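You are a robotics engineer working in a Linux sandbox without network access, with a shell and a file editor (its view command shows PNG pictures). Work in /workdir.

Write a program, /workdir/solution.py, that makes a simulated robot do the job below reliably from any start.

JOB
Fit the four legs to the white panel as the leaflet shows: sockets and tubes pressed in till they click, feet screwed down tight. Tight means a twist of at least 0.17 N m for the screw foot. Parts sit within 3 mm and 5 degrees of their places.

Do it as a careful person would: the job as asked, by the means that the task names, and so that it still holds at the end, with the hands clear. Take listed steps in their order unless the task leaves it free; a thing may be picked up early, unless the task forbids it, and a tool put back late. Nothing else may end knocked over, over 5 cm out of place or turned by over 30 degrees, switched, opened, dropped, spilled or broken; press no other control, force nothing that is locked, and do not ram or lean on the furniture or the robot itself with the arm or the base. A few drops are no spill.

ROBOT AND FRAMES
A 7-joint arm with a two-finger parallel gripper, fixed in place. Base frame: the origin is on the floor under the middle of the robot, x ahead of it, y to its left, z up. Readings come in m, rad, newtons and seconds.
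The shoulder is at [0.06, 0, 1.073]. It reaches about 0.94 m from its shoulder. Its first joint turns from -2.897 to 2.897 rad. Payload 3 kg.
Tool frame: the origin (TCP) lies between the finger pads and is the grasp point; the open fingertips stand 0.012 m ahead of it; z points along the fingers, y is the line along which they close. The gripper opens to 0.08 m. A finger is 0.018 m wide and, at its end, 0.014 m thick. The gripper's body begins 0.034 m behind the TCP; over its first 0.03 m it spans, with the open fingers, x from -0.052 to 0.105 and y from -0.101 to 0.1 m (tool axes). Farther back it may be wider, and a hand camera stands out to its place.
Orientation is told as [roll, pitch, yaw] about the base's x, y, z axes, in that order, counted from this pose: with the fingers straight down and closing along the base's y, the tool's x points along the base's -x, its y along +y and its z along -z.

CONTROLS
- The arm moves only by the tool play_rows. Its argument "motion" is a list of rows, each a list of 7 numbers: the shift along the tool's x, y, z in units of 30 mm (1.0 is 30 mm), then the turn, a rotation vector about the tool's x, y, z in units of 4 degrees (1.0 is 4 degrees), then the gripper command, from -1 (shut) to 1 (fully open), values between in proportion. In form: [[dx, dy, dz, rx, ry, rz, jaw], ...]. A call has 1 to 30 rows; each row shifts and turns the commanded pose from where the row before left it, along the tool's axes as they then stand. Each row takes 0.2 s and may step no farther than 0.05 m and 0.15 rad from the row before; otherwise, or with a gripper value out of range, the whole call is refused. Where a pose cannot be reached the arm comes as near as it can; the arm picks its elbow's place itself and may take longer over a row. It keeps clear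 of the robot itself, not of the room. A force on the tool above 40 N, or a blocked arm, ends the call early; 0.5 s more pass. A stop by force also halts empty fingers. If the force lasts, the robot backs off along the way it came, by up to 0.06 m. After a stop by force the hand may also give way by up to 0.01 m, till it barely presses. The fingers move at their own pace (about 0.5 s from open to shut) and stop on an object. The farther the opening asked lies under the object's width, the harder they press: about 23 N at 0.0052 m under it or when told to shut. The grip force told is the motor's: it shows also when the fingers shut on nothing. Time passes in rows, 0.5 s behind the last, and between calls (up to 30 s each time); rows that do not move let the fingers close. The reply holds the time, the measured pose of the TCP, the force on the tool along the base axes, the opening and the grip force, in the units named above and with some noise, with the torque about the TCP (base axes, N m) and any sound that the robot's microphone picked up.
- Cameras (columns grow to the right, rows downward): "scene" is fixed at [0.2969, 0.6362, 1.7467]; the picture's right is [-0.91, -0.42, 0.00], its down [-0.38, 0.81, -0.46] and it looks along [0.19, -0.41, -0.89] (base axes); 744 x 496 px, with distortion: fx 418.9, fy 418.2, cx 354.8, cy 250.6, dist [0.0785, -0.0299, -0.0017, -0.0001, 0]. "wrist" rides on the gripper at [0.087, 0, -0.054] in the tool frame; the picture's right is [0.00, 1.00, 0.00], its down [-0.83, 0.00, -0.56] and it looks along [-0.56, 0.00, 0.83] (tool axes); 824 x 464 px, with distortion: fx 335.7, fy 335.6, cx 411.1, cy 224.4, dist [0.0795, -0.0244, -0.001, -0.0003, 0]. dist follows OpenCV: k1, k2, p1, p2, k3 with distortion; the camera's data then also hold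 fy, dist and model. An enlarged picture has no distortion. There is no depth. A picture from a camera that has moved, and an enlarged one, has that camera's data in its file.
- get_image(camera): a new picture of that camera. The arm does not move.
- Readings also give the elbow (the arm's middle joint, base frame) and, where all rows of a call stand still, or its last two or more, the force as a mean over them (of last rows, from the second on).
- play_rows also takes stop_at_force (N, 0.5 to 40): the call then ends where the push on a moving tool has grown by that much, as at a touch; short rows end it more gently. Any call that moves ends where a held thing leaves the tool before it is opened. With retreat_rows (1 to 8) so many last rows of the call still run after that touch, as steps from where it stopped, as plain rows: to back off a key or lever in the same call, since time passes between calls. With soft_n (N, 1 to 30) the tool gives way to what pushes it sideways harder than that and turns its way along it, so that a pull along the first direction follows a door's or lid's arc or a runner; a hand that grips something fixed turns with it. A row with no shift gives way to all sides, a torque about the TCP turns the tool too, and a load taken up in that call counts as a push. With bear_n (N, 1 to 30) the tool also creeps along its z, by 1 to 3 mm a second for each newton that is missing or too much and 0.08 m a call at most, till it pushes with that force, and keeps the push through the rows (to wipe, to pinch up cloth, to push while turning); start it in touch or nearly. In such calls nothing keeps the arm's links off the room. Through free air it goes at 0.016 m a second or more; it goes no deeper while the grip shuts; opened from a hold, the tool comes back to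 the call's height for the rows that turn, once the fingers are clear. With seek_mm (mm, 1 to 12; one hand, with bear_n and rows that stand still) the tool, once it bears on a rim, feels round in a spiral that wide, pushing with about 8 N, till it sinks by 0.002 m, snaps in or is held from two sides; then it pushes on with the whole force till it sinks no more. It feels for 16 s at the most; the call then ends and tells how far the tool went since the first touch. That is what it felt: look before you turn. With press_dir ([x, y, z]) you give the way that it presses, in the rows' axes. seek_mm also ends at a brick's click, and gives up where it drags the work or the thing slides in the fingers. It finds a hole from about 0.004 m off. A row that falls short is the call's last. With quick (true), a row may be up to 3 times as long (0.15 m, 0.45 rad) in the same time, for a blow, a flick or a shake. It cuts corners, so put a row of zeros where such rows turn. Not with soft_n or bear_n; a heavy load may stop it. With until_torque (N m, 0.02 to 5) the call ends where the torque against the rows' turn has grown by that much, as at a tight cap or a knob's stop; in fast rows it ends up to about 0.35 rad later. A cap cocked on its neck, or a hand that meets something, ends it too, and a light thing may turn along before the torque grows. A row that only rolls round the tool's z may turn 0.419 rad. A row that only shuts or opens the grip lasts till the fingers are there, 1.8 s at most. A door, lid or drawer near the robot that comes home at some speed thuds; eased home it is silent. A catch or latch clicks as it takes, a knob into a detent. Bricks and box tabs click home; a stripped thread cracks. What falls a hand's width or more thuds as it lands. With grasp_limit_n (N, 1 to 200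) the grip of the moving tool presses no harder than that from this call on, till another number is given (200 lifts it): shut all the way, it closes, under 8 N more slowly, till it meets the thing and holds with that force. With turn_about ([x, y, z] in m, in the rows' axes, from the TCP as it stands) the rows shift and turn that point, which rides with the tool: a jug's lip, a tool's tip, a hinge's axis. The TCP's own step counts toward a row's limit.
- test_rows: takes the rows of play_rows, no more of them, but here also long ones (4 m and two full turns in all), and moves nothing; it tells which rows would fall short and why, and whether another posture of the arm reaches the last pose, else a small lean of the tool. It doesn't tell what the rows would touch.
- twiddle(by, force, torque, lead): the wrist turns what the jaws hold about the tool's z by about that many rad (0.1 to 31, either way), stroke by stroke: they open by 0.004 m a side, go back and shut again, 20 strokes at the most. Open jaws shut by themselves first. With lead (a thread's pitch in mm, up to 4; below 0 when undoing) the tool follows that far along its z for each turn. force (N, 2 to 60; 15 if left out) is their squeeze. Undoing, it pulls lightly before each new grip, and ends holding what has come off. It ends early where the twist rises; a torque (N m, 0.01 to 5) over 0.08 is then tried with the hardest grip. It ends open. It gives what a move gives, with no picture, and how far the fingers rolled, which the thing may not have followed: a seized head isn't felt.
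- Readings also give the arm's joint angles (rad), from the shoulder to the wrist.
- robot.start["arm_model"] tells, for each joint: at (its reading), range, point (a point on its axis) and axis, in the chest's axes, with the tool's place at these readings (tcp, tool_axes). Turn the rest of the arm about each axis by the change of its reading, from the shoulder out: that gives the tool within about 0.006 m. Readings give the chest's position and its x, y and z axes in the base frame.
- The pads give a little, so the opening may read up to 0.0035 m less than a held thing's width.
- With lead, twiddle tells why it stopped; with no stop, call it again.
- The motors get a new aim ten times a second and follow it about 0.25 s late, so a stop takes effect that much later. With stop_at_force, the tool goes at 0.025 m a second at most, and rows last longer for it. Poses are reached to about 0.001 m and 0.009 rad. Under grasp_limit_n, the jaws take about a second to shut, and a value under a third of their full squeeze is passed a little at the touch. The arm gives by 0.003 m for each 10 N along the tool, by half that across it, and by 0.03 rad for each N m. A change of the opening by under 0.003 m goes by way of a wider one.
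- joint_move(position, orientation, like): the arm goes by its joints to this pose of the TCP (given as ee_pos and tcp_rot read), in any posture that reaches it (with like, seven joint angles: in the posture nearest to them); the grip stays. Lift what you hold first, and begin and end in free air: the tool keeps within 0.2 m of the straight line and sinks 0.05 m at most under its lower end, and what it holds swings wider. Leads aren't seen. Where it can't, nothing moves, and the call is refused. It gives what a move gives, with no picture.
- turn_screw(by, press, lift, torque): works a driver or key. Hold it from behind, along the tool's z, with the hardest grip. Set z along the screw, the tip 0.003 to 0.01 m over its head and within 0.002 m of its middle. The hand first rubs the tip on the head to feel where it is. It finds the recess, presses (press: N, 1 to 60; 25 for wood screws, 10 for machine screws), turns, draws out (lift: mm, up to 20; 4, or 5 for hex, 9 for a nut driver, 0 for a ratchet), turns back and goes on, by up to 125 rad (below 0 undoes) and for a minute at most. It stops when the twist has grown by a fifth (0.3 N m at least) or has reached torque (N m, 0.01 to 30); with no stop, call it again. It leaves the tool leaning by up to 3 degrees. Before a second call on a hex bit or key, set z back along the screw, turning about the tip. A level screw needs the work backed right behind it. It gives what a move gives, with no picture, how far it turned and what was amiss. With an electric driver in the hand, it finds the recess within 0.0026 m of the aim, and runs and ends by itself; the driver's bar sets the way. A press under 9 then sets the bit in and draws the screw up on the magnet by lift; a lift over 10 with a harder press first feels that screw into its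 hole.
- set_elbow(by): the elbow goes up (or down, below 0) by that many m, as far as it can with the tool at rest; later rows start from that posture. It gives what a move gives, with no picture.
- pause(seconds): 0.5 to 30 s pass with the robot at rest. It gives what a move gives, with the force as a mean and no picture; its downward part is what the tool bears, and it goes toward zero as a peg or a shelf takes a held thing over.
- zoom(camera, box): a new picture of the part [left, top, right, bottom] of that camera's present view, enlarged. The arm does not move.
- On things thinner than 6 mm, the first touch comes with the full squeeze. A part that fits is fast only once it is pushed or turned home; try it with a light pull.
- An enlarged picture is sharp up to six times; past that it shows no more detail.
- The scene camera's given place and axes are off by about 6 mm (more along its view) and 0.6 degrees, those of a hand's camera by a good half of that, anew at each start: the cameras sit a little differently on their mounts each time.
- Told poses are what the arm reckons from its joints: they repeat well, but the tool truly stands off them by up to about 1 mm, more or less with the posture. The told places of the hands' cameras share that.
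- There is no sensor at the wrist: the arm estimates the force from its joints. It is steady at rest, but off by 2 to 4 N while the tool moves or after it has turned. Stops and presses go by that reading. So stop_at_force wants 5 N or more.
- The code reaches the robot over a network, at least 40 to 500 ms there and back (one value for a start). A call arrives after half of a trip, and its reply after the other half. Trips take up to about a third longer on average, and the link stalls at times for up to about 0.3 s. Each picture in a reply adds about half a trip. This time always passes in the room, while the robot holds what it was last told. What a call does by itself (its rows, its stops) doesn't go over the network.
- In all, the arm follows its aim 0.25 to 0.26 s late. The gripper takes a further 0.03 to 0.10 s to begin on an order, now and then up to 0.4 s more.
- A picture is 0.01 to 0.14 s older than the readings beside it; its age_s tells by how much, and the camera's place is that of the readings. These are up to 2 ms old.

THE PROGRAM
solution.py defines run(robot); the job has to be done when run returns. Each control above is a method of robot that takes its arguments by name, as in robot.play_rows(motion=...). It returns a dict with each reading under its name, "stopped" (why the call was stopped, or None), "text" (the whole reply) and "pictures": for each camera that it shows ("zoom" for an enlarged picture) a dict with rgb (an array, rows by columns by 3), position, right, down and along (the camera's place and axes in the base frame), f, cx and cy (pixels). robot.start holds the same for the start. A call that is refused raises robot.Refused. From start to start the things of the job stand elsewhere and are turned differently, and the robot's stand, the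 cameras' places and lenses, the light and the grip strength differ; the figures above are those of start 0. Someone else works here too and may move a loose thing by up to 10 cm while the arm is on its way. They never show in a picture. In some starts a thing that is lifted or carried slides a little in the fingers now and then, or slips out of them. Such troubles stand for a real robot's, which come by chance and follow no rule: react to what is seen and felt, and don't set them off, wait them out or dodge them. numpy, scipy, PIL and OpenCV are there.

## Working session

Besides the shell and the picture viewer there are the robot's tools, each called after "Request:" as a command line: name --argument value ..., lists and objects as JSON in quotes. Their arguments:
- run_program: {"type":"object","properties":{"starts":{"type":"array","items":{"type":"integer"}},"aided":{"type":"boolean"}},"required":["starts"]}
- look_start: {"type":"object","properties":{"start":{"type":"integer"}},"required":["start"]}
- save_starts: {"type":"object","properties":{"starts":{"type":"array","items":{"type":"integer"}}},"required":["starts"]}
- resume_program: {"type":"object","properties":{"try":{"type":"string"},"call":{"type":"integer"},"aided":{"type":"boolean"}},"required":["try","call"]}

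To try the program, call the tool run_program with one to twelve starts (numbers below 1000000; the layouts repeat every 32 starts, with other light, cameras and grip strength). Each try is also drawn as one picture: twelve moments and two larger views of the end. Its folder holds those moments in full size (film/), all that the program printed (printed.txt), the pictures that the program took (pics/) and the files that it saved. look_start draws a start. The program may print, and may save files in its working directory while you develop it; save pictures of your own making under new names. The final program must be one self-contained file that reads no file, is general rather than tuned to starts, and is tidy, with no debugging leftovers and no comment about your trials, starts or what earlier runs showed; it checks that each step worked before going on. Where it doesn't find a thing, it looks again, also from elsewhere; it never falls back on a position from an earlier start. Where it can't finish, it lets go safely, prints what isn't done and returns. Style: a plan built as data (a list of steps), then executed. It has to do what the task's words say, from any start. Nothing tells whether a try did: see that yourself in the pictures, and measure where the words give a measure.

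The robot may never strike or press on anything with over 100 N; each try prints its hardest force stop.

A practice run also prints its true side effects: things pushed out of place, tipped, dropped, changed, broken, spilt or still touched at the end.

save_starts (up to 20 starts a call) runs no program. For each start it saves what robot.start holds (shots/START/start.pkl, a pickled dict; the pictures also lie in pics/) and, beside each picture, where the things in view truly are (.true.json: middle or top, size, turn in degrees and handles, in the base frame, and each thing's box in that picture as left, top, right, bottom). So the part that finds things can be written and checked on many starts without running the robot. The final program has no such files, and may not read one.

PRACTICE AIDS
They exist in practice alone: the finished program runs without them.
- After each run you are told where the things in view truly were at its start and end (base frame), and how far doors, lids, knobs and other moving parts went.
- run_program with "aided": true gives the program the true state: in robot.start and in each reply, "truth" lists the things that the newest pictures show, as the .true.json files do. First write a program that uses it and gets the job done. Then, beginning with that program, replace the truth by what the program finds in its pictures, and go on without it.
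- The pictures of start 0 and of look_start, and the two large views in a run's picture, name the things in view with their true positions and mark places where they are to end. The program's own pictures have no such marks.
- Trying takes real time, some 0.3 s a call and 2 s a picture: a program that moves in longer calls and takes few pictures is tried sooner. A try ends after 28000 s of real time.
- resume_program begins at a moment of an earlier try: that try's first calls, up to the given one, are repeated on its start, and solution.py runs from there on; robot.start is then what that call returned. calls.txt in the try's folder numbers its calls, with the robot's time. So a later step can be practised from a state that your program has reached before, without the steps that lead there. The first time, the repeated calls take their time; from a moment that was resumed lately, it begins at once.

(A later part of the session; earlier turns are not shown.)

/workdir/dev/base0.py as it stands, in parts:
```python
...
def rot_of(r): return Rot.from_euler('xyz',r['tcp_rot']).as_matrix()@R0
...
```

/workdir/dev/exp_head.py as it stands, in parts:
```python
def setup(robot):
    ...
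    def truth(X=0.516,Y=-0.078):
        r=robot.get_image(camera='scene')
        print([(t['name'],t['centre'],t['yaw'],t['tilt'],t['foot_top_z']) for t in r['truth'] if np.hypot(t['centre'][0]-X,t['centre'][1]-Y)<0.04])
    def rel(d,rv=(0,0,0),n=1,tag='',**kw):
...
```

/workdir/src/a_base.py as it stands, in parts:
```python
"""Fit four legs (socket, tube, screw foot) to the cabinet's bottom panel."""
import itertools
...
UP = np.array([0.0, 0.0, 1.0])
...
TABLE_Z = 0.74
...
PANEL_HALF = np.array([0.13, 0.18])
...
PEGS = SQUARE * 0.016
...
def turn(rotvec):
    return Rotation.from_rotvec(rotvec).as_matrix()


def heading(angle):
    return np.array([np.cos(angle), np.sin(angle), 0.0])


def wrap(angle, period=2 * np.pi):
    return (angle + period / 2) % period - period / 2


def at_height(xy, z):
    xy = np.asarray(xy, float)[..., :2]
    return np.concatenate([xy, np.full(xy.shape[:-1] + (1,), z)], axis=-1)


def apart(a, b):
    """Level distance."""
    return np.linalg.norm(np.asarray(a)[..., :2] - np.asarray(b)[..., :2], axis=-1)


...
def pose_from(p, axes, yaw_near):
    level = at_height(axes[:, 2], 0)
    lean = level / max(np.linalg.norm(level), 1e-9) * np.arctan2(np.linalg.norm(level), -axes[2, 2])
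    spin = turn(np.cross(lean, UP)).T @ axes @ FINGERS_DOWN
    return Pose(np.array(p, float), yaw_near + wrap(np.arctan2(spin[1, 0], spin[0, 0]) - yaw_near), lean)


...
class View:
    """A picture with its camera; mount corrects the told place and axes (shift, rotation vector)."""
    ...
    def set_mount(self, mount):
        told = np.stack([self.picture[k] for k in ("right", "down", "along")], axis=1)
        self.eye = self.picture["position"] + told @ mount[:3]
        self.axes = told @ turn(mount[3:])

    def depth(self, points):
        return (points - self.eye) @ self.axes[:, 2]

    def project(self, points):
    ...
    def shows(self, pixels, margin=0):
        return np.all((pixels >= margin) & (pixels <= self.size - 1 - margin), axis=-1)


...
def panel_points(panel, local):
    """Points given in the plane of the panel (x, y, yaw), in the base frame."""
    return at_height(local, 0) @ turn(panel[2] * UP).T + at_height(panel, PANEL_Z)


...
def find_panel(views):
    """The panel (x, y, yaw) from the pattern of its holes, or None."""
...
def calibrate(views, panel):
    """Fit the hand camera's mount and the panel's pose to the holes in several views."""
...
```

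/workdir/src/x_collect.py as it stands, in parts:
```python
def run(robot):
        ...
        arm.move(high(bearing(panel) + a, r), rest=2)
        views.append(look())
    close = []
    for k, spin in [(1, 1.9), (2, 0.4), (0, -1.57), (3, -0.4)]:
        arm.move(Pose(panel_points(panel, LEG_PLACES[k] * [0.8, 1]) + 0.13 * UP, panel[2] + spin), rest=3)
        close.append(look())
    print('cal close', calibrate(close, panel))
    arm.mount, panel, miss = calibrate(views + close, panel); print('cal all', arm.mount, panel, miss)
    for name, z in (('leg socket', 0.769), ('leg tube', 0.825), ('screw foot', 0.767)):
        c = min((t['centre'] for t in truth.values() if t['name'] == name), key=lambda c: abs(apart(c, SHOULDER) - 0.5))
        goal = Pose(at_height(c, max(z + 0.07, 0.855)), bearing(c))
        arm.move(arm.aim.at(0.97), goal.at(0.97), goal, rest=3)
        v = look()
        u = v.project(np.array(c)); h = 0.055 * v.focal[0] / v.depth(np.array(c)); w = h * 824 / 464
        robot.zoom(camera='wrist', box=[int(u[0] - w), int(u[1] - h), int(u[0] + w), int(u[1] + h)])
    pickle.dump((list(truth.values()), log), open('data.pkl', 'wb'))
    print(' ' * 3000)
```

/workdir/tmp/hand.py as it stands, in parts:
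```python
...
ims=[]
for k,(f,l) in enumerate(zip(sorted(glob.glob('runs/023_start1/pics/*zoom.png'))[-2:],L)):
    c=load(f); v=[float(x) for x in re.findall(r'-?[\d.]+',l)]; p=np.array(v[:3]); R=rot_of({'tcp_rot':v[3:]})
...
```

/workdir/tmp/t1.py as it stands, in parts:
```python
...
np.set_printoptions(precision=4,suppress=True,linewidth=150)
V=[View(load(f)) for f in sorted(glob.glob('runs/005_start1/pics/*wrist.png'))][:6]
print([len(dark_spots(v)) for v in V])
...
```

View /workdir/tmp/a.png

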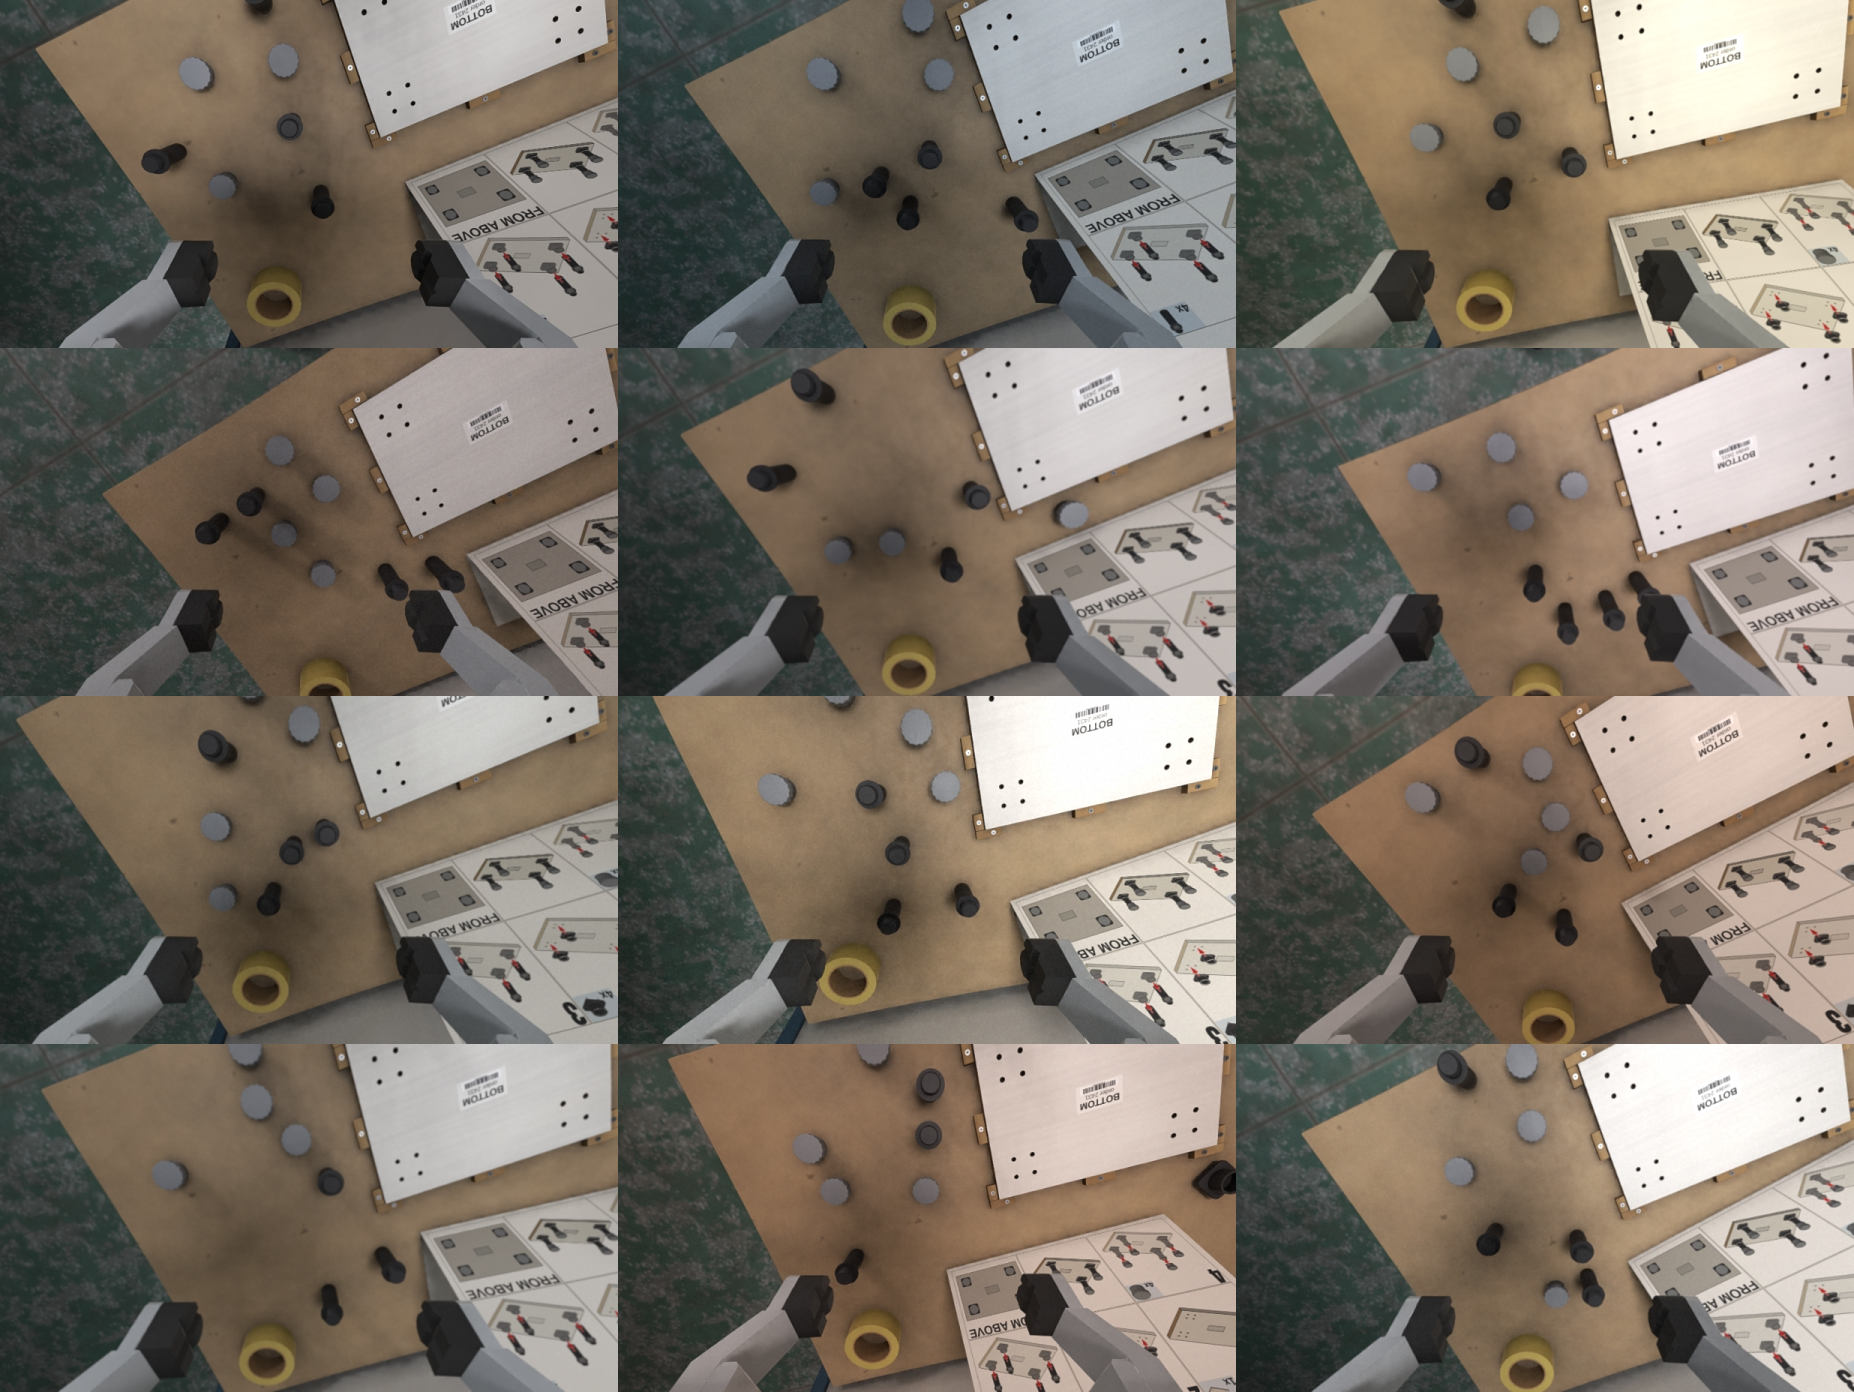

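```bash
cd /workdir; cat > dev/data.py <<'EOF'
import sys,glob,time,pickle,json,os
import numpy as np, cv2
np.set_printoptions(precision=4,suppress=True,linewidth=170)
def load(f):
    c=json.load(open(f.replace('.png','.json')))
    for k in ('position','right','down','along'): c[k]=np.array(c[k])
    c['rgb']=cv2.imread(f)[...,::-1].copy(); return c
src=''.join(open(f).read() for f in sorted(glob.glob('/workdir/src/[a-m]_*.py')))
open('/workdir/tmp/sol.py','w').write(src); sys.path.insert(0,'/workdir/tmp')
from sol import *
def start(n,run='027'):
    d=f'/workdir/runs/{run}_start{n}'
    T,log=pickle.load(open(d+'/data.pkl','rb'))
    V=[View(load(f)) for f in sorted(glob.glob(d+'/pics/*wrist.png'))][-13:]
    Z=[View(load(f)) for f in sorted(glob.glob(d+'/pics/*zoom.png'))]
    if not os.path.exists(d+'/cal.pkl'): pickle.dump(calibrate(V[:10],find_panel(V[:1])),open(d+'/cal.pkl','wb'))
    m,panel,_=pickle.load(open(d+'/cal.pkl','rb'))
    for v in V+Z: v.set_mount(m)
    return T,V,Z,panel,m
def mont(ims,cols,sc,out='/workdir/tmp/a.png'):
    ims=[np.clip(i,0,255).astype(np.uint8) for i in ims]
    ims=[cv2.resize(i if i.ndim==3 else np.dstack([i]*3),None,fx=sc,fy=sc,interpolation=cv2.INTER_AREA) for i in ims]
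    h=max(i.shape[0] for i in ims); w=max(i.shape[1] for i in ims)
    m=np.zeros((h*((len(ims)+cols-1)//cols),w*cols,3),np.uint8)
    for k,i in enumerate(ims): m[k//cols*h:k//cols*h+i.shape[0],k%cols*w:k%cols*w+i.shape[1]]=i
    cv2.imwrite(out,m[...,::-1])
EOF
cat > tmp/t2.py <<'EOF'
import sys; sys.path.insert(0,'dev')
from data import *
ims=[]
for n in range(12):
    T,V,Z,panel,m=start(n)
    S={k:[] for k in ('table','panel','leg socket','leg tube','screw foot')}; ex=[]
    for v in V+Z:
        b=cv2.GaussianBlur(v.rgb,(0,0),1.0)
        def col(P):
            u=v.project(np.atleast_2d(P)); ok=v.shows(u,3)&((u[:,1]<300)|(v.dist[0]==0)); u=u[ok].round().astype(int); return list(b[u[:,1],u[:,0]])
        g=np.random.default_rng(0).uniform(-1,1,(400,2))
        c=col(at_height(panel_points(panel,g[abs(g[:,1])>.5]*[.15,.5]),0.74)); S['table']+=c
        S['panel']+=col(panel_points(panel,g*[.12,.17]))
        for t in T:
            if t['name'] in S:
                P=at_height(t['centre'],t['foot_top_z'][1])
                if 'socket' in t['name']: P=at_height(P+0.028*heading(np.radians(t['yaw']+45)),0.754)
                S[t['name']]+=col(P)
    t0=np.median(S['table'],0); out=f'{n} {t0.round()}'
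    for k,c in S.items():
        c=np.array(c); w=np.log((c[:,0]+4)/(c[:,2]+4))-np.log((t0[0]+4)/(t0[2]+4)); l=c[:,2]/t0[2]
        out+=f' | {k[-4:]} w{np.percentile(w,[5,50,95]).round(2)} b{np.percentile(l,[3,50,97]).round(2)}'
    print(out.replace('0.','.').replace('  ',' '))
    if n in(3,7,8,10):
      for v in (V[4],Z[0],Z[1]):
        b=cv2.GaussianBlur(v.rgb,(0,0),1.0); ims.append(255*(1+(np.log((b[...,0]+4)/(b[...,2]+4))-np.log((t0[0]+4)/(t0[2]+4)))/0.7))
mont(ims,3,0.7)
EOF
python tmp/t2.py
```

```text
0 [125. 107. 86.] | able w[-.39 -.  .04] b[.29 1.  1.3 ] | anel w[-.36 -.35 -.32] b[.94 2.24 2.67] | cket w[-.41 -.39 -.39] b[.06 .53 .7 ] | tube w[-.42 -.39 -.36] b[.13 .55 .71] | foot w[-.43 -.43 -.42] b[.63 1.39 1.77]
1 [107. 96. 81.] | able w[-.41 .01 .04] b[.22 1.  1.36] | anel w[-.35 -.33 -.31] b[1.16 2.36 2.75] | cket w[-.42 -.4 -.4 ] b[.34 .51 .71] | tube w[-.43 -.4 -.35] b[.24 .55 .66] | foot w[-.43 -.42 -.4 ] b[.8 1.49 1.78]
2 [147. 123. 91.] | able w[-.37 .01 .04] b[.29 1.  1.32] | anel w[-.39 -.35 -.32] b[1.16 2.28 2.66] | cket w[-.39 -.38 -.37] b[.44 .56 .65] | tube w[-.39 -.38 -.37] b[.36 .55 .65] | foot w[-.42 -.41 -.41] b[.93 1.43 1.68]
3 [105. 87. 69.] | able w[-.41 .02 .05] b[.29 1.  1.56] | anel w[-.34 -.33 -.31] b[1.39 2.18 2.45] | cket w[-.39 -.38 -.33] b[.28 .53 .68] | tube w[-.38 -.37 -.34] b[.33 .51 .56] | foot w[-.43 -.42 -.41] b[1.  1.5 2.16]
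4 [137. 115. 93.] | able w[-.38 -.  .02] b[.39 1.  1.23] | anel w[-.36 -.35 -.33] b[1.01 2.19 2.49] | cket w[-.41 -.4 -.39] b[.4 .55 .82] | tube w[-.41 -.41 -.4 ] b[.29 .54 .66] | foot w[-.44 -.43 -.41] b[.67 1.29 1.67]
5 [145. 119. 96.] | able w[-.39 .  .05] b[.27 1.  1.39] | anel w[-.35 -.34 -.31] b[1.15 2.14 2.4 ] | cket w[-.4 -.38 -.32] b[.06 .49 .81] | tube w[-.38 -.34 -.32] b[.23 .27 .51] | foot w[-.43 -.43 -.41] b[.83 1.47 1.62]
6 [103. 88. 7.] | able w[-.38 .01 .04] b[.25 1.  1.35] | anel w[-.36 -.35 -.32] b[.98 2.53 2.98] | cket w[-.41 -.39 -.36] b[.19 .46 .79] | tube w[-.41 -.4 -.36] b[.2 .59 .78] | foot w[-.44 -.43 -.41] b[.69 1.39 1.61]
7 [143. 122. 96.] | able w[-.36 .01 .05] b[.28 1.  1.34] | anel w[-.38 -.34 -.31] b[.96 2.42 2.65] | cket w[-.4 -.38 -.35] b[.42 .61 .97] | tube w[-.4 -.39 -.33] b[.23 .54 .67] | foot w[-.43 -.42 -.38] b[.66 1.38 1.66]
8 [127. 99. 76.] | able w[-.38 .03 .06] b[.26 1.  1.42] | anel w[-.33 -.32 -.3 ] b[1.18 2.32 2.68] | cket w[-.37 -.35 -.32] b[.09 .55 .81] | tube w[-.37 -.36 -.31] b[.24 .54 .7 ] | foot w[-.41 -.4 -.39] b[.87 1.48 1.7 ]
9 [114. 98. 8.] | able w[-.39 .03 .06] b[.31 1.  1.29] | anel w[-.33 -.32 -.3 ] b[1.34 2.36 2.58] | cket w[-.39 -.37 -.35] b[.12 .56 .78] | tube w[-.38 -.37 -.34] b[.33 .64 .81] | foot w[-.42 -.41 -.39] b[.94 1.39 1.67]
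10 [137. 108. 84.] | able w[-.39 .03 .06] b[.26 1.  1.32] | anel w[-.34 -.33 -.3 ] b[1.17 2.26 2.55] | cket w[-.38 -.35 -.32] b[.11 .51 .58] | tube w[-.38 -.36 -.35] b[.29 .68 .83] | foot w[-.41 -.4 -.39] b[.82 1.34 1.63]
11 [147. 125. 10.] | able w[-.37 .  .03] b[.24 1.  1.3 ] | anel w[-.38 -.35 -.32] b[.96 2.15 2.55] | cket w[-.42 -.39 -.35] b[.09 .43 .82] | tube w[-.41 -.4 -.38] b[.19 .51 .7 ] | foot w[-.43 -.42 -.41] b[.51 1.46 1.7 ]
```

View /workdir/tmp/a.png

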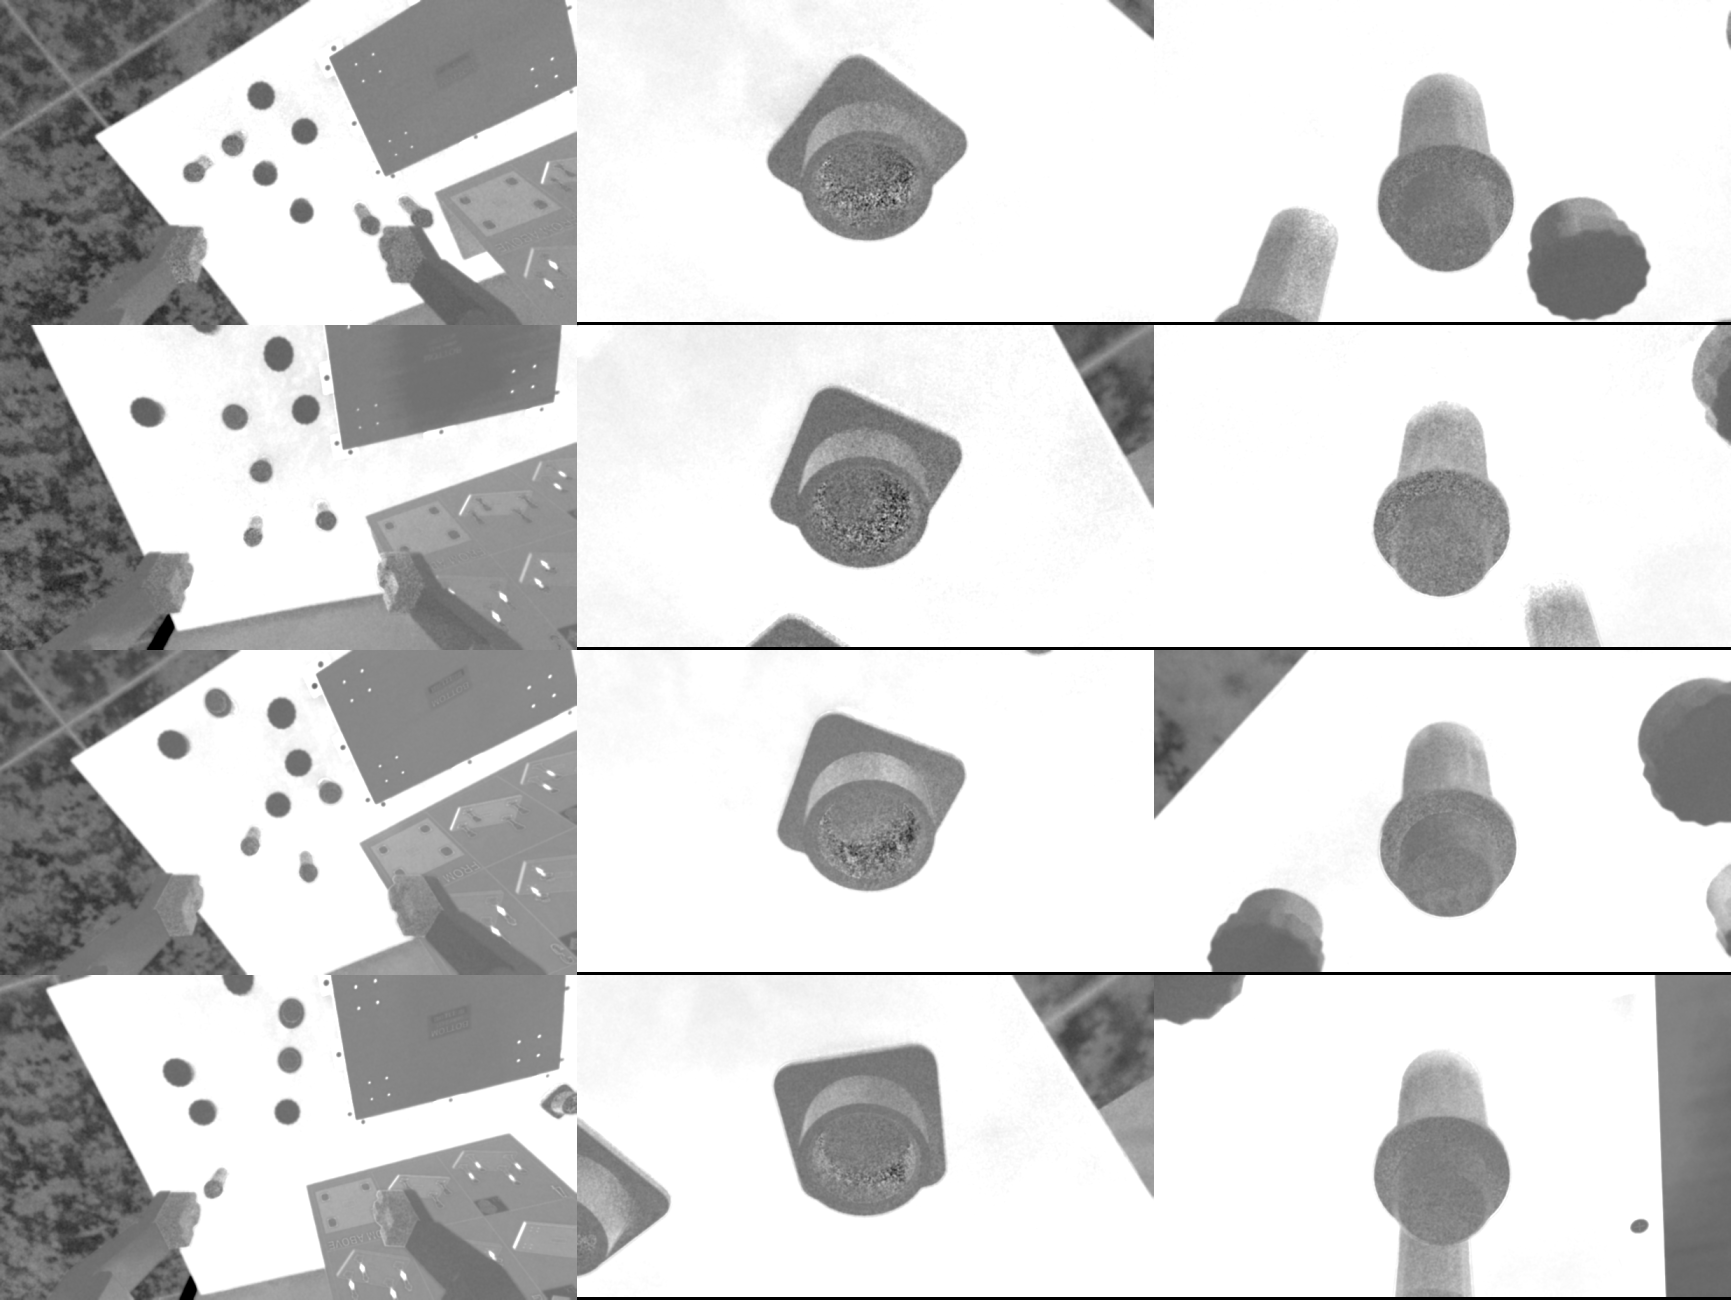

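```bash
cd /workdir; cat > src/b_see.py <<'EOF'


# ------------------------------------------------------------------ the parts

def circle(radius, count=32, middle=(0, 0)):
    angles = (np.arange(count) + 0.5) * 2 * np.pi / count
    return np.asarray(middle) + radius * np.stack([np.cos(angles), np.sin(angles)], axis=1)


def prism(outline, low, high):
    return np.concatenate([at_height(outline, low), at_height(outline, high)])


def disc(radius, z):
    return at_height(np.concatenate([circle(radius, 12), circle(radius / 2, 4)]), z)


@dataclass(eq=False)
class Kind:
    """A shape, standing upright on its origin."""
    name: str
    solids: list            # corners of the convex pieces
    within: np.ndarray      # points that are seen on it from anywhere above
    around: np.ndarray      # points that are mostly seen beside it
    shade: tuple            # least and most brightness, against the bench beside it


PLATE = circle(0.007) + 0.020 * np.sign(circle(1))
SOCKET = Kind("socket", [prism(PLATE, 0.010, 0.014), prism(circle(0.0205), 0.014, 0.036)]
              + [prism(circle(0.00375, 8, peg), 0, 0.010) for peg in PEGS],
              np.concatenate([disc(0.024, 0.014), disc(0.017, 0.036)]), at_height(circle(0.041, 20), 0.014), (0, 0.95))
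TUBE = Kind("tube", [prism(circle(0.016), 0, 0.068), prism(circle(0.0205), 0.068, 0.072),
                     prism(circle(0.0135), 0.072, 0.088)],
            np.concatenate([disc(0.0175, 0.072), disc(0.010, 0.088), disc(0.008, 0.045)]),
            at_height(circle(0.027, 20), 0.072), (0, 0.95))
FOOT = Kind("foot", [prism(circle(0.0205), 0, 0.019), prism(circle(0.024), 0.019, 0.032)],
            disc(0.0205, 0.032), at_height(circle(0.031, 20), 0.028), (0.9, 2.0))
SHEET = np.array([[-0.0965, -0.21, 0], [-0.0965, 0.21, 0], [0.04, 0.21, 0.265], [0.04, -0.21, 0.265]])


@dataclass(eq=False)
class Thing:
    kind: Kind
    p: np.ndarray
    axes: np.ndarray = field(default_factory=lambda: np.eye(3))

    def place(self, local):
        return local @ self.axes.T + self.p

    @property
    def yaw(self):
        return np.arctan2(self.axes[1, 0], self.axes[0, 0])


# ------------------------------------------------------------------ finding things

FINGER_HULLS = [np.array([[x, y, z] for x in (-half, half) for y, z in side]) for half, side in (
    (0.0115, [(-0.002, 0.0145), (0.016, 0.0145), (0.019, -0.012), (-0.002, -0.012)]),
    (0.014, [(0.005, -0.008), (0.019, -0.005), (0.031, -0.03), (0.031, -0.05), (0.002, -0.05)]))]


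def warmth(rgb):
    return np.log((rgb[..., 0] + 4) / (rgb[..., 2] + 4))


def bench_colour(views, panel):
    """The bench's colour, taken all round the panel."""
    ring = circle(1, 200)
    ring = at_height(panel_points(panel, ring / abs(ring).max(axis=1)[:, None] * (PANEL_HALF + 0.04)), TABLE_Z)
    colours = np.concatenate([sample(view.rgb, pixels[view.shows(pixels)])
                              for view in views for pixels in [view.project(ring)]])
    return np.median(colours[warmth(colours) > np.percentile(warmth(colours), 80) - 0.12], axis=0)


def sample(image, pixels):
    where = [pixels[..., 1], pixels[..., 0]]
    if image.ndim == 2:
        return map_coordinates(image, where, order=1, mode="nearest")
    return np.stack([sample(image[..., k], pixels) for k in range(3)], axis=-1)


def prepare(view, bench, hand, width):
    """Mark what is not wood (plain), how bright it is against the bench, and what the fingers leave free."""
    view.smooth = cv2.GaussianBlur(view.rgb, (0, 0), 1.0)
    view.plain = np.clip((warmth(bench) - warmth(view.smooth) - 0.05) / 0.13, 0, 1)
    view.light = (view.smooth[..., 2] + 4) / (bench[2] + 4)
    view.free = np.ones(view.plain.shape, np.float32)
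    for corners, side in itertools.product(FINGER_HULLS, (1, -1)):
        pixels = view.project((corners + [0, width / 2, 0]) * [1, side, 1] @ hand.axes.T + hand.p)
        cv2.fillConvexPoly(view.free, cv2.convexHull(pixels.astype(np.int32)), 0)
    return view


def visible(view, pixels):
    return view.shows(pixels, 1) & (sample(view.free, pixels) > 0.99)


def likeness(kind, places, views):
    """For each place: how much it looks as if an upright part of that kind stood there, 0 to 1."""
    total, count = np.zeros(len(places)), np.zeros(len(places))
    for view in views:
        inner, outer = (view.project(places[:, None] + points) for points in (kind.within, kind.around))
        shown = visible(view, inner).all(axis=1)
        inner, outer = inner[shown], outer[shown]
        wood = (1 - sample(view.plain, outer)) * visible(view, outer)
        shade = sample(view.light, inner).mean(axis=1) * wood.sum(axis=1) / (
            (sample(view.light, outer) * wood).sum(axis=1) + 1e-6)
        suits = np.where((shade > kind.shade[0]) & (shade < kind.shade[1]), 1, 0.3)
        total[shown] += sample(view.plain, inner).mean(axis=1) ** 3 * np.sqrt(wood.mean(axis=1)) * suits
        count[shown] += 1
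    return total / (count + 0.2)


def outline(thing, view, spacing):
    """Points of the thing (in its own frame) on its outline in the view, with outward normals in the picture."""
    hulls = []
    for corners in thing.kind.solids:
        pixels = view.project(thing.place(corners)).astype(np.float32)
        order = cv2.convexHull(pixels, returnPoints=False)[:, 0]
        hulls.append((corners[order], pixels[order]))
    points, normals = [], []
    for corners, pixels in hulls:
        sides = np.roll(pixels, -1, axis=0) - pixels
        lengths = np.linalg.norm(sides, axis=1) + 1e-9
        along = np.interp(np.arange(0, lengths.sum() - 0.01, spacing), np.r_[0, lengths.cumsum()],
                          np.arange(len(sides) + 1))
        k, share = along.astype(int), (along % 1)[:, None]
        keep = [all(other is pixels or cv2.pointPolygonTest(other, (float(u), float(v)), True) < -1.5
                    for _, other in hulls) for u, v in pixels[k] + share * sides[k]]
        points.append((corners[k] + share * (np.roll(corners, -1, axis=0)[k] - corners[k]))[keep])
        normals.append((sides[k][:, ::-1] * [1, -1] / lengths[k, None])[keep])
    return np.concatenate(points), np.concatenate(normals)


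def edges(thing, view, reach):
    """Seek the outline's edges up to reach (m) off: the points, normals, found pixels and how many were sought."""
    scale = view.focal[0] / max(view.depth(thing.place(thing.kind.within.mean(axis=0))), 0.04)
    points, normals = outline(thing, view, max(3.0, 0.001 * scale))
    pixels = view.project(thing.place(points))
    shown = visible(view, pixels + 4 * normals) & visible(view, pixels - 4 * normals)
    points, normals, pixels = points[shown], normals[shown], pixels[shown]
    span = int(max(2, reach * scale)) + 4
    steps = np.arange(-span, span + 1)
    line = pixels[:, None] + steps[:, None] * normals[:, None]
    plain, light, free = sample(view.plain, line), sample(view.light, line), visible(view, line)
    colour = sample(view.smooth, line)
    brighter = np.clip(np.log(light[:, 6:] / light[:, :-6]) / 0.15 - 1, 0, 1) * (light[:, 6:] > 0.75)
    sure = plain[:, :-6] * np.maximum(1 - plain[:, 6:], brighter) * free[:, 6:] * free[:, :-6]
    slope = np.linalg.norm(colour[:, 4:-2] - colour[:, 2:-4], axis=2)
    best = 1 + (slope * (sure > 0.4) / (1 + (steps[3:-3] / span) ** 2))[:, 1:-1].argmax(axis=1)
    before, peak, after = (slope[np.arange(len(best)), best + k] for k in (-1, 0, 1))
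    found = (sure[np.arange(len(best)), best] > 0.4) & (peak >= before) & (peak > after)
    offset = steps[3:-3][best] + 0.5 * (after - before) / np.maximum(2 * peak - before - after, 1e-6)
    return points[found], normals[found], (pixels + offset[:, None] * normals)[found], len(points)


ON_BENCH = np.diag([0.02, 0.02, 0, 0, 0, 1.0])[[0, 1, 5]]


def fit(thing, views, freedom=ON_BENCH, reaches=(0.006, 0.003, 0.0015), pivot=None):
    """Move the thing till its outline lies on the edges in the views.

    Each row of freedom is a likely motion: a shift and a rotation vector about the pivot.
    Returns the moved thing and the share of its outline that the views bear out.
    """
    pivot = thing.p if pivot is None else pivot

    def moved(x):
        motion = x @ freedom
        spin = turn(motion[3:])
        return Thing(thing.kind, pivot + spin @ (thing.p - pivot) + motion[:3], spin @ thing.axes)

    def misses(x, found):
        trial = moved(x)
        return np.concatenate([((view.project(trial.place(points)) - pixels) * normals).sum(axis=1)
                               for view, (points, normals, pixels, _) in zip(views, found)] + [x])

    x = np.zeros(len(freedom))
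    for reach in reaches:
        found = [edges(moved(x), view, reach) for view in views]
        x = least_squares(misses, x, args=(found,), loss="cauchy", f_scale=reach / 0.0015, max_nfev=20).x
    close = (abs(misses(x, found)[:-len(x)]) < 2).sum()
    return moved(x), close / max(sum(sought for *_, sought in found), 30)


def fit_standing(kind, place, views):
    if kind is not SOCKET:
        return fit(Thing(kind, place), views, ON_BENCH[:2])
    return max((fit(Thing(kind, place, turn(yaw * UP)), views) for yaw in np.radians([0, 30, 60])),
               key=lambda result: result[1])


def grid(middle, half, pitch):
    axes = [np.arange(-h, h + pitch / 2, pitch) for h in np.broadcast_to(half, 2)]
    return np.stack(np.meshgrid(*axes), axis=-1).reshape(-1, 2) + np.asarray(middle)[:2]


def find_standing(views, places):
    """The upright parts at the given places on the bench, the surest first."""
    found = []
    for kind in (SOCKET, TUBE, FOOT):
        left = at_height(places, TABLE_Z)
        for view in views:
            pixels = view.project(left + kind.within.mean(axis=0))
            left = left[~visible(view, pixels) | (sample(view.plain, pixels) > 0.3)]
        scores = likeness(kind, left, views)
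        for _ in range(8):
            if len(scores) == 0 or scores.max() < 0.35:
                break
            place, score = left[scores.argmax()], scores.max()
            scores[apart(left, place) < 0.04] = 0
            part, support = fit_standing(kind, place, [v for v in views if v.shows(v.project(place))])
            if support > 0.4:
                found.append((score * support, part))
    parts = []
    for score, part in sorted(found, key=lambda entry: -entry[0]):
        part.score = score
        if all(apart(part.p, other.p) > 0.038 for other in parts):
            parts.append(part)
    return parts
EOF
cat >> dev/data.py <<'EOF'
def hand_of(v):
    c=v.picture; A=np.stack([c['right'],c['down'],c['along']],1)
    R=A@np.array([[0,1,0],[-0.8286,0,-0.5598],[-0.5598,0,0.8286]])
    return pose_from(c['position']-R@[0.087,0,-0.054],R,0)
def ready(n,run='027'):
    T,V,Z,panel,m=start(n,run); b=bench_colour(V[:6],panel)
    for v in V+Z: prepare(v,b,hand_of(v),0.08)
    return T,V,Z,panel,m
def draw(v,things,im=None):
    im=np.clip(v.rgb*(0.5+0.5*v.free[...,None])*1.3,0,255).astype(np.uint8) if im is None else im
    for t in things:
        if v.depth(t.p)<0.02: continue
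        for u in v.project(t.place(outline(t,v,3)[0])):
            if v.shows(u): im[int(round(u[1])),int(round(u[0]))]=(0,255,0)
    return im
EOF
cat > tmp/t3.py <<'EOF'
import sys; sys.path.insert(0,'dev')
from data import *
ims=[]
for n in range(12):
    T,V,Z,panel,m=ready(n); t=time.time()
    P=find_standing(V[:6],panel_points(panel,grid([0.05,0],[0.32,0.66],0.005))); t=time.time()-t
    out=[]
    for p in P:
        tt=min((t for t in T if p.kind.name in t['name']),key=lambda t:apart(t['centre'],p.p))
        out.append('%s %.2f %.1f'%(p.kind.name[0],p.score,apart(tt['centre'],p.p)*1000)+(' %.0f°'%wrap(np.degrees(p.yaw)-tt['yaw'],90) if p.kind is SOCKET else ''))
    print(n,len(P),round(t,1),', '.join(out))
    if n in (1,4,7):
      L=[t for t in T if t['name']=='leaflet'][0]
      for v in (V[3],V[4],V[2]):
        im=draw(v,P); c=Thing(None,at_height(L['centre'],0.74),turn(np.radians(L['yaw']+90)*UP)).place(SHEET)
        c=np.concatenate([np.linspace(a,b,30) for a,b in zip(c,np.roll(c,-1,0))])
        cv2.polylines(im,[v.project(c).astype(np.int32)],True,(255,0,0)); ims.append(im)
mont(ims,3,0.75)
EOF
python tmp/t3.py; python - <<'EOF'
import pickle,numpy as np,sys
sys.path.insert(0,'dev')
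from base0 import *
for n in range(0,32,4):
    s=pickle.load(open(f'shots/{n}/start.pkl','rb')); c=s['pictures']['wrist']; R=rot_of(s)
    print(np.round(R.T@(c['position']-s['ee_pos']),4),np.round(R.T@c['along'],3),c['f'],c['cx'],c['cy'],c['rgb'].shape)
EOF
```

```text
0 12 2.6 s 0.88 0.9 -1°, s 0.80 1.0 -0°, s 0.78 0.9 -0°, f 0.77 0.4, s 0.75 0.5 1°, f 0.72 1.6, f 0.72 0.8, f 0.71 0.9, t 0.52 1.1, t 0.50 1.3, t 0.43 1.8, t 0.40 1.0
1 12 2.5 f 0.84 0.6, f 0.80 0.3, f 0.77 0.4, s 0.76 0.9 -0°, s 0.75 0.7 -0°, f 0.72 0.3, s 0.71 0.7 0°, s 0.70 1.4 1°, t 0.68 0.8, t 0.56 0.2, t 0.45 0.5, t 0.45 0.3
2 12 2.3 f 0.85 0.4, s 0.80 0.7 -0°, s 0.77 0.5 -1°, f 0.77 0.5, f 0.76 1.2, f 0.74 1.3, s 0.73 0.6 -1°, s 0.72 0.4 1°, t 0.64 0.6, t 0.62 0.3, t 0.56 1.1, t 0.51 0.2
3 11 2.5 s 0.80 1.0 -0°, s 0.79 0.8 -1°, f 0.77 0.5, f 0.75 0.3, s 0.73 0.5 0°, s 0.73 0.6 -0°, f 0.70 0.4, f 0.70 0.7, t 0.54 1.1, t 0.47 1.0, t 0.44 0.6
4 13 2.4 s 0.76 0.6 -0°, s 0.72 0.9 -0°, s 0.71 0.7 -1°, f 0.71 1.5, f 0.69 1.7, f 0.68 0.7, s 0.62 1.1 2°, f 0.61 1.0, t 0.60 0.4, t 0.47 1.0, t 0.45 2.2, t 0.41 1.1, f 0.23 288.2
5 12 2.5 f 0.76 0.8, f 0.75 1.6, s 0.75 1.5 -0°, s 0.75 1.5 0°, f 0.73 1.2, s 0.71 1.3 0°, f 0.70 1.5, s 0.64 1.8 -0°, t 0.52 2.2, t 0.42 2.1, t 0.37 2.5, t 0.33 1.4
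6 12 2.4 s 0.90 0.8 0°, f 0.88 0.9, s 0.82 0.8 -1°, s 0.77 0.8 0°, s 0.77 0.5 0°, f 0.73 0.3, f 0.71 0.3, f 0.69 0.5, t 0.63 0.8, t 0.59 0.2, t 0.57 0.1, t 0.48 0.2
7 12 2.4 f 0.85 0.9, f 0.76 0.5, f 0.76 1.6, f 0.75 1.3, s 0.75 1.6 0°, s 0.75 1.3 0°, s 0.73 1.0 0°, s 0.69 1.1 1°, t 0.54 0.9, t 0.51 0.7, t 0.41 0.9, t 0.39 0.6
8 12 2.4 s 0.80 0.8 -1°, s 0.79 0.9 -0°, f 0.77 1.2, s 0.76 0.5 0°, f 0.72 0.7, f 0.71 0.9, f 0.71 0.6, s 0.62 0.4 1°, t 0.62 0.7, t 0.59 1.0, t 0.51 1.2, t 0.47 1.1
9 12 2.4 s 0.76 0.3 -1°, s 0.75 0.8 0°, t 0.74 1.1, f 0.74 0.7, f 0.71 0.1, s 0.70 0.4 -2°, f 0.67 0.9, s 0.65 0.9 -1°, t 0.65 0.4, f 0.64 0.9, t 0.59 0.7, t 0.55 0.5
10 12 2.6 f 0.80 1.2, f 0.78 0.8, f 0.77 1.5, t 0.76 1.1, s 0.75 1.2 0°, f 0.75 1.4, s 0.74 1.3 -0°, t 0.74 1.5, t 0.72 0.9, s 0.68 2.1 -0°, s 0.62 1.9 0°, t 0.47 1.5
11 12 2.6 f 0.76 1.7, s 0.76 1.7 -0°, s 0.74 1.5 1°, f 0.74 0.9, s 0.73 2.3 -2°, f 0.72 1.9, s 0.66 1.0 -1°, f 0.64 2.2, t 0.51 1.1, t 0.44 1.3, t 0.42 1.9, t 0.40 1.4
[ 0.0869 -0.0001 -0.053 ] [-0.562 -0.     0.827] 335.7 411.1 224.4 (464, 824, 3)
[ 0.0869  0.0006 -0.0527] [-0.563 -0.     0.827] 335.7 411.1 224.4 (464, 824, 3)
[ 0.0862  0.0002 -0.0525] [-0.563 -0.     0.827] 335.7 411.1 224.4 (464, 824, 3)
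[ 0.0871  0.0002 -0.0528] [-0.562  0.     0.827] 335.7 411.1 224.4 (464, 824, 3)
[ 0.0868  0.0001 -0.0525] [-0.561  0.     0.828] 335.7 411.1 224.4 (464, 824, 3)
[ 0.087  -0.0001 -0.053 ] [-0.562 -0.     0.827] 335.7 411.1 224.4 (464, 824, 3)
[ 0.087   0.0004 -0.0528] [-0.565 -0.001  0.825] 335.7 411.1 224.4 (464, 824, 3)
[ 0.087  -0.0002 -0.0525] [-0.563 -0.001  0.827] 335.7 411.1 224.4 (464, 824, 3)
```

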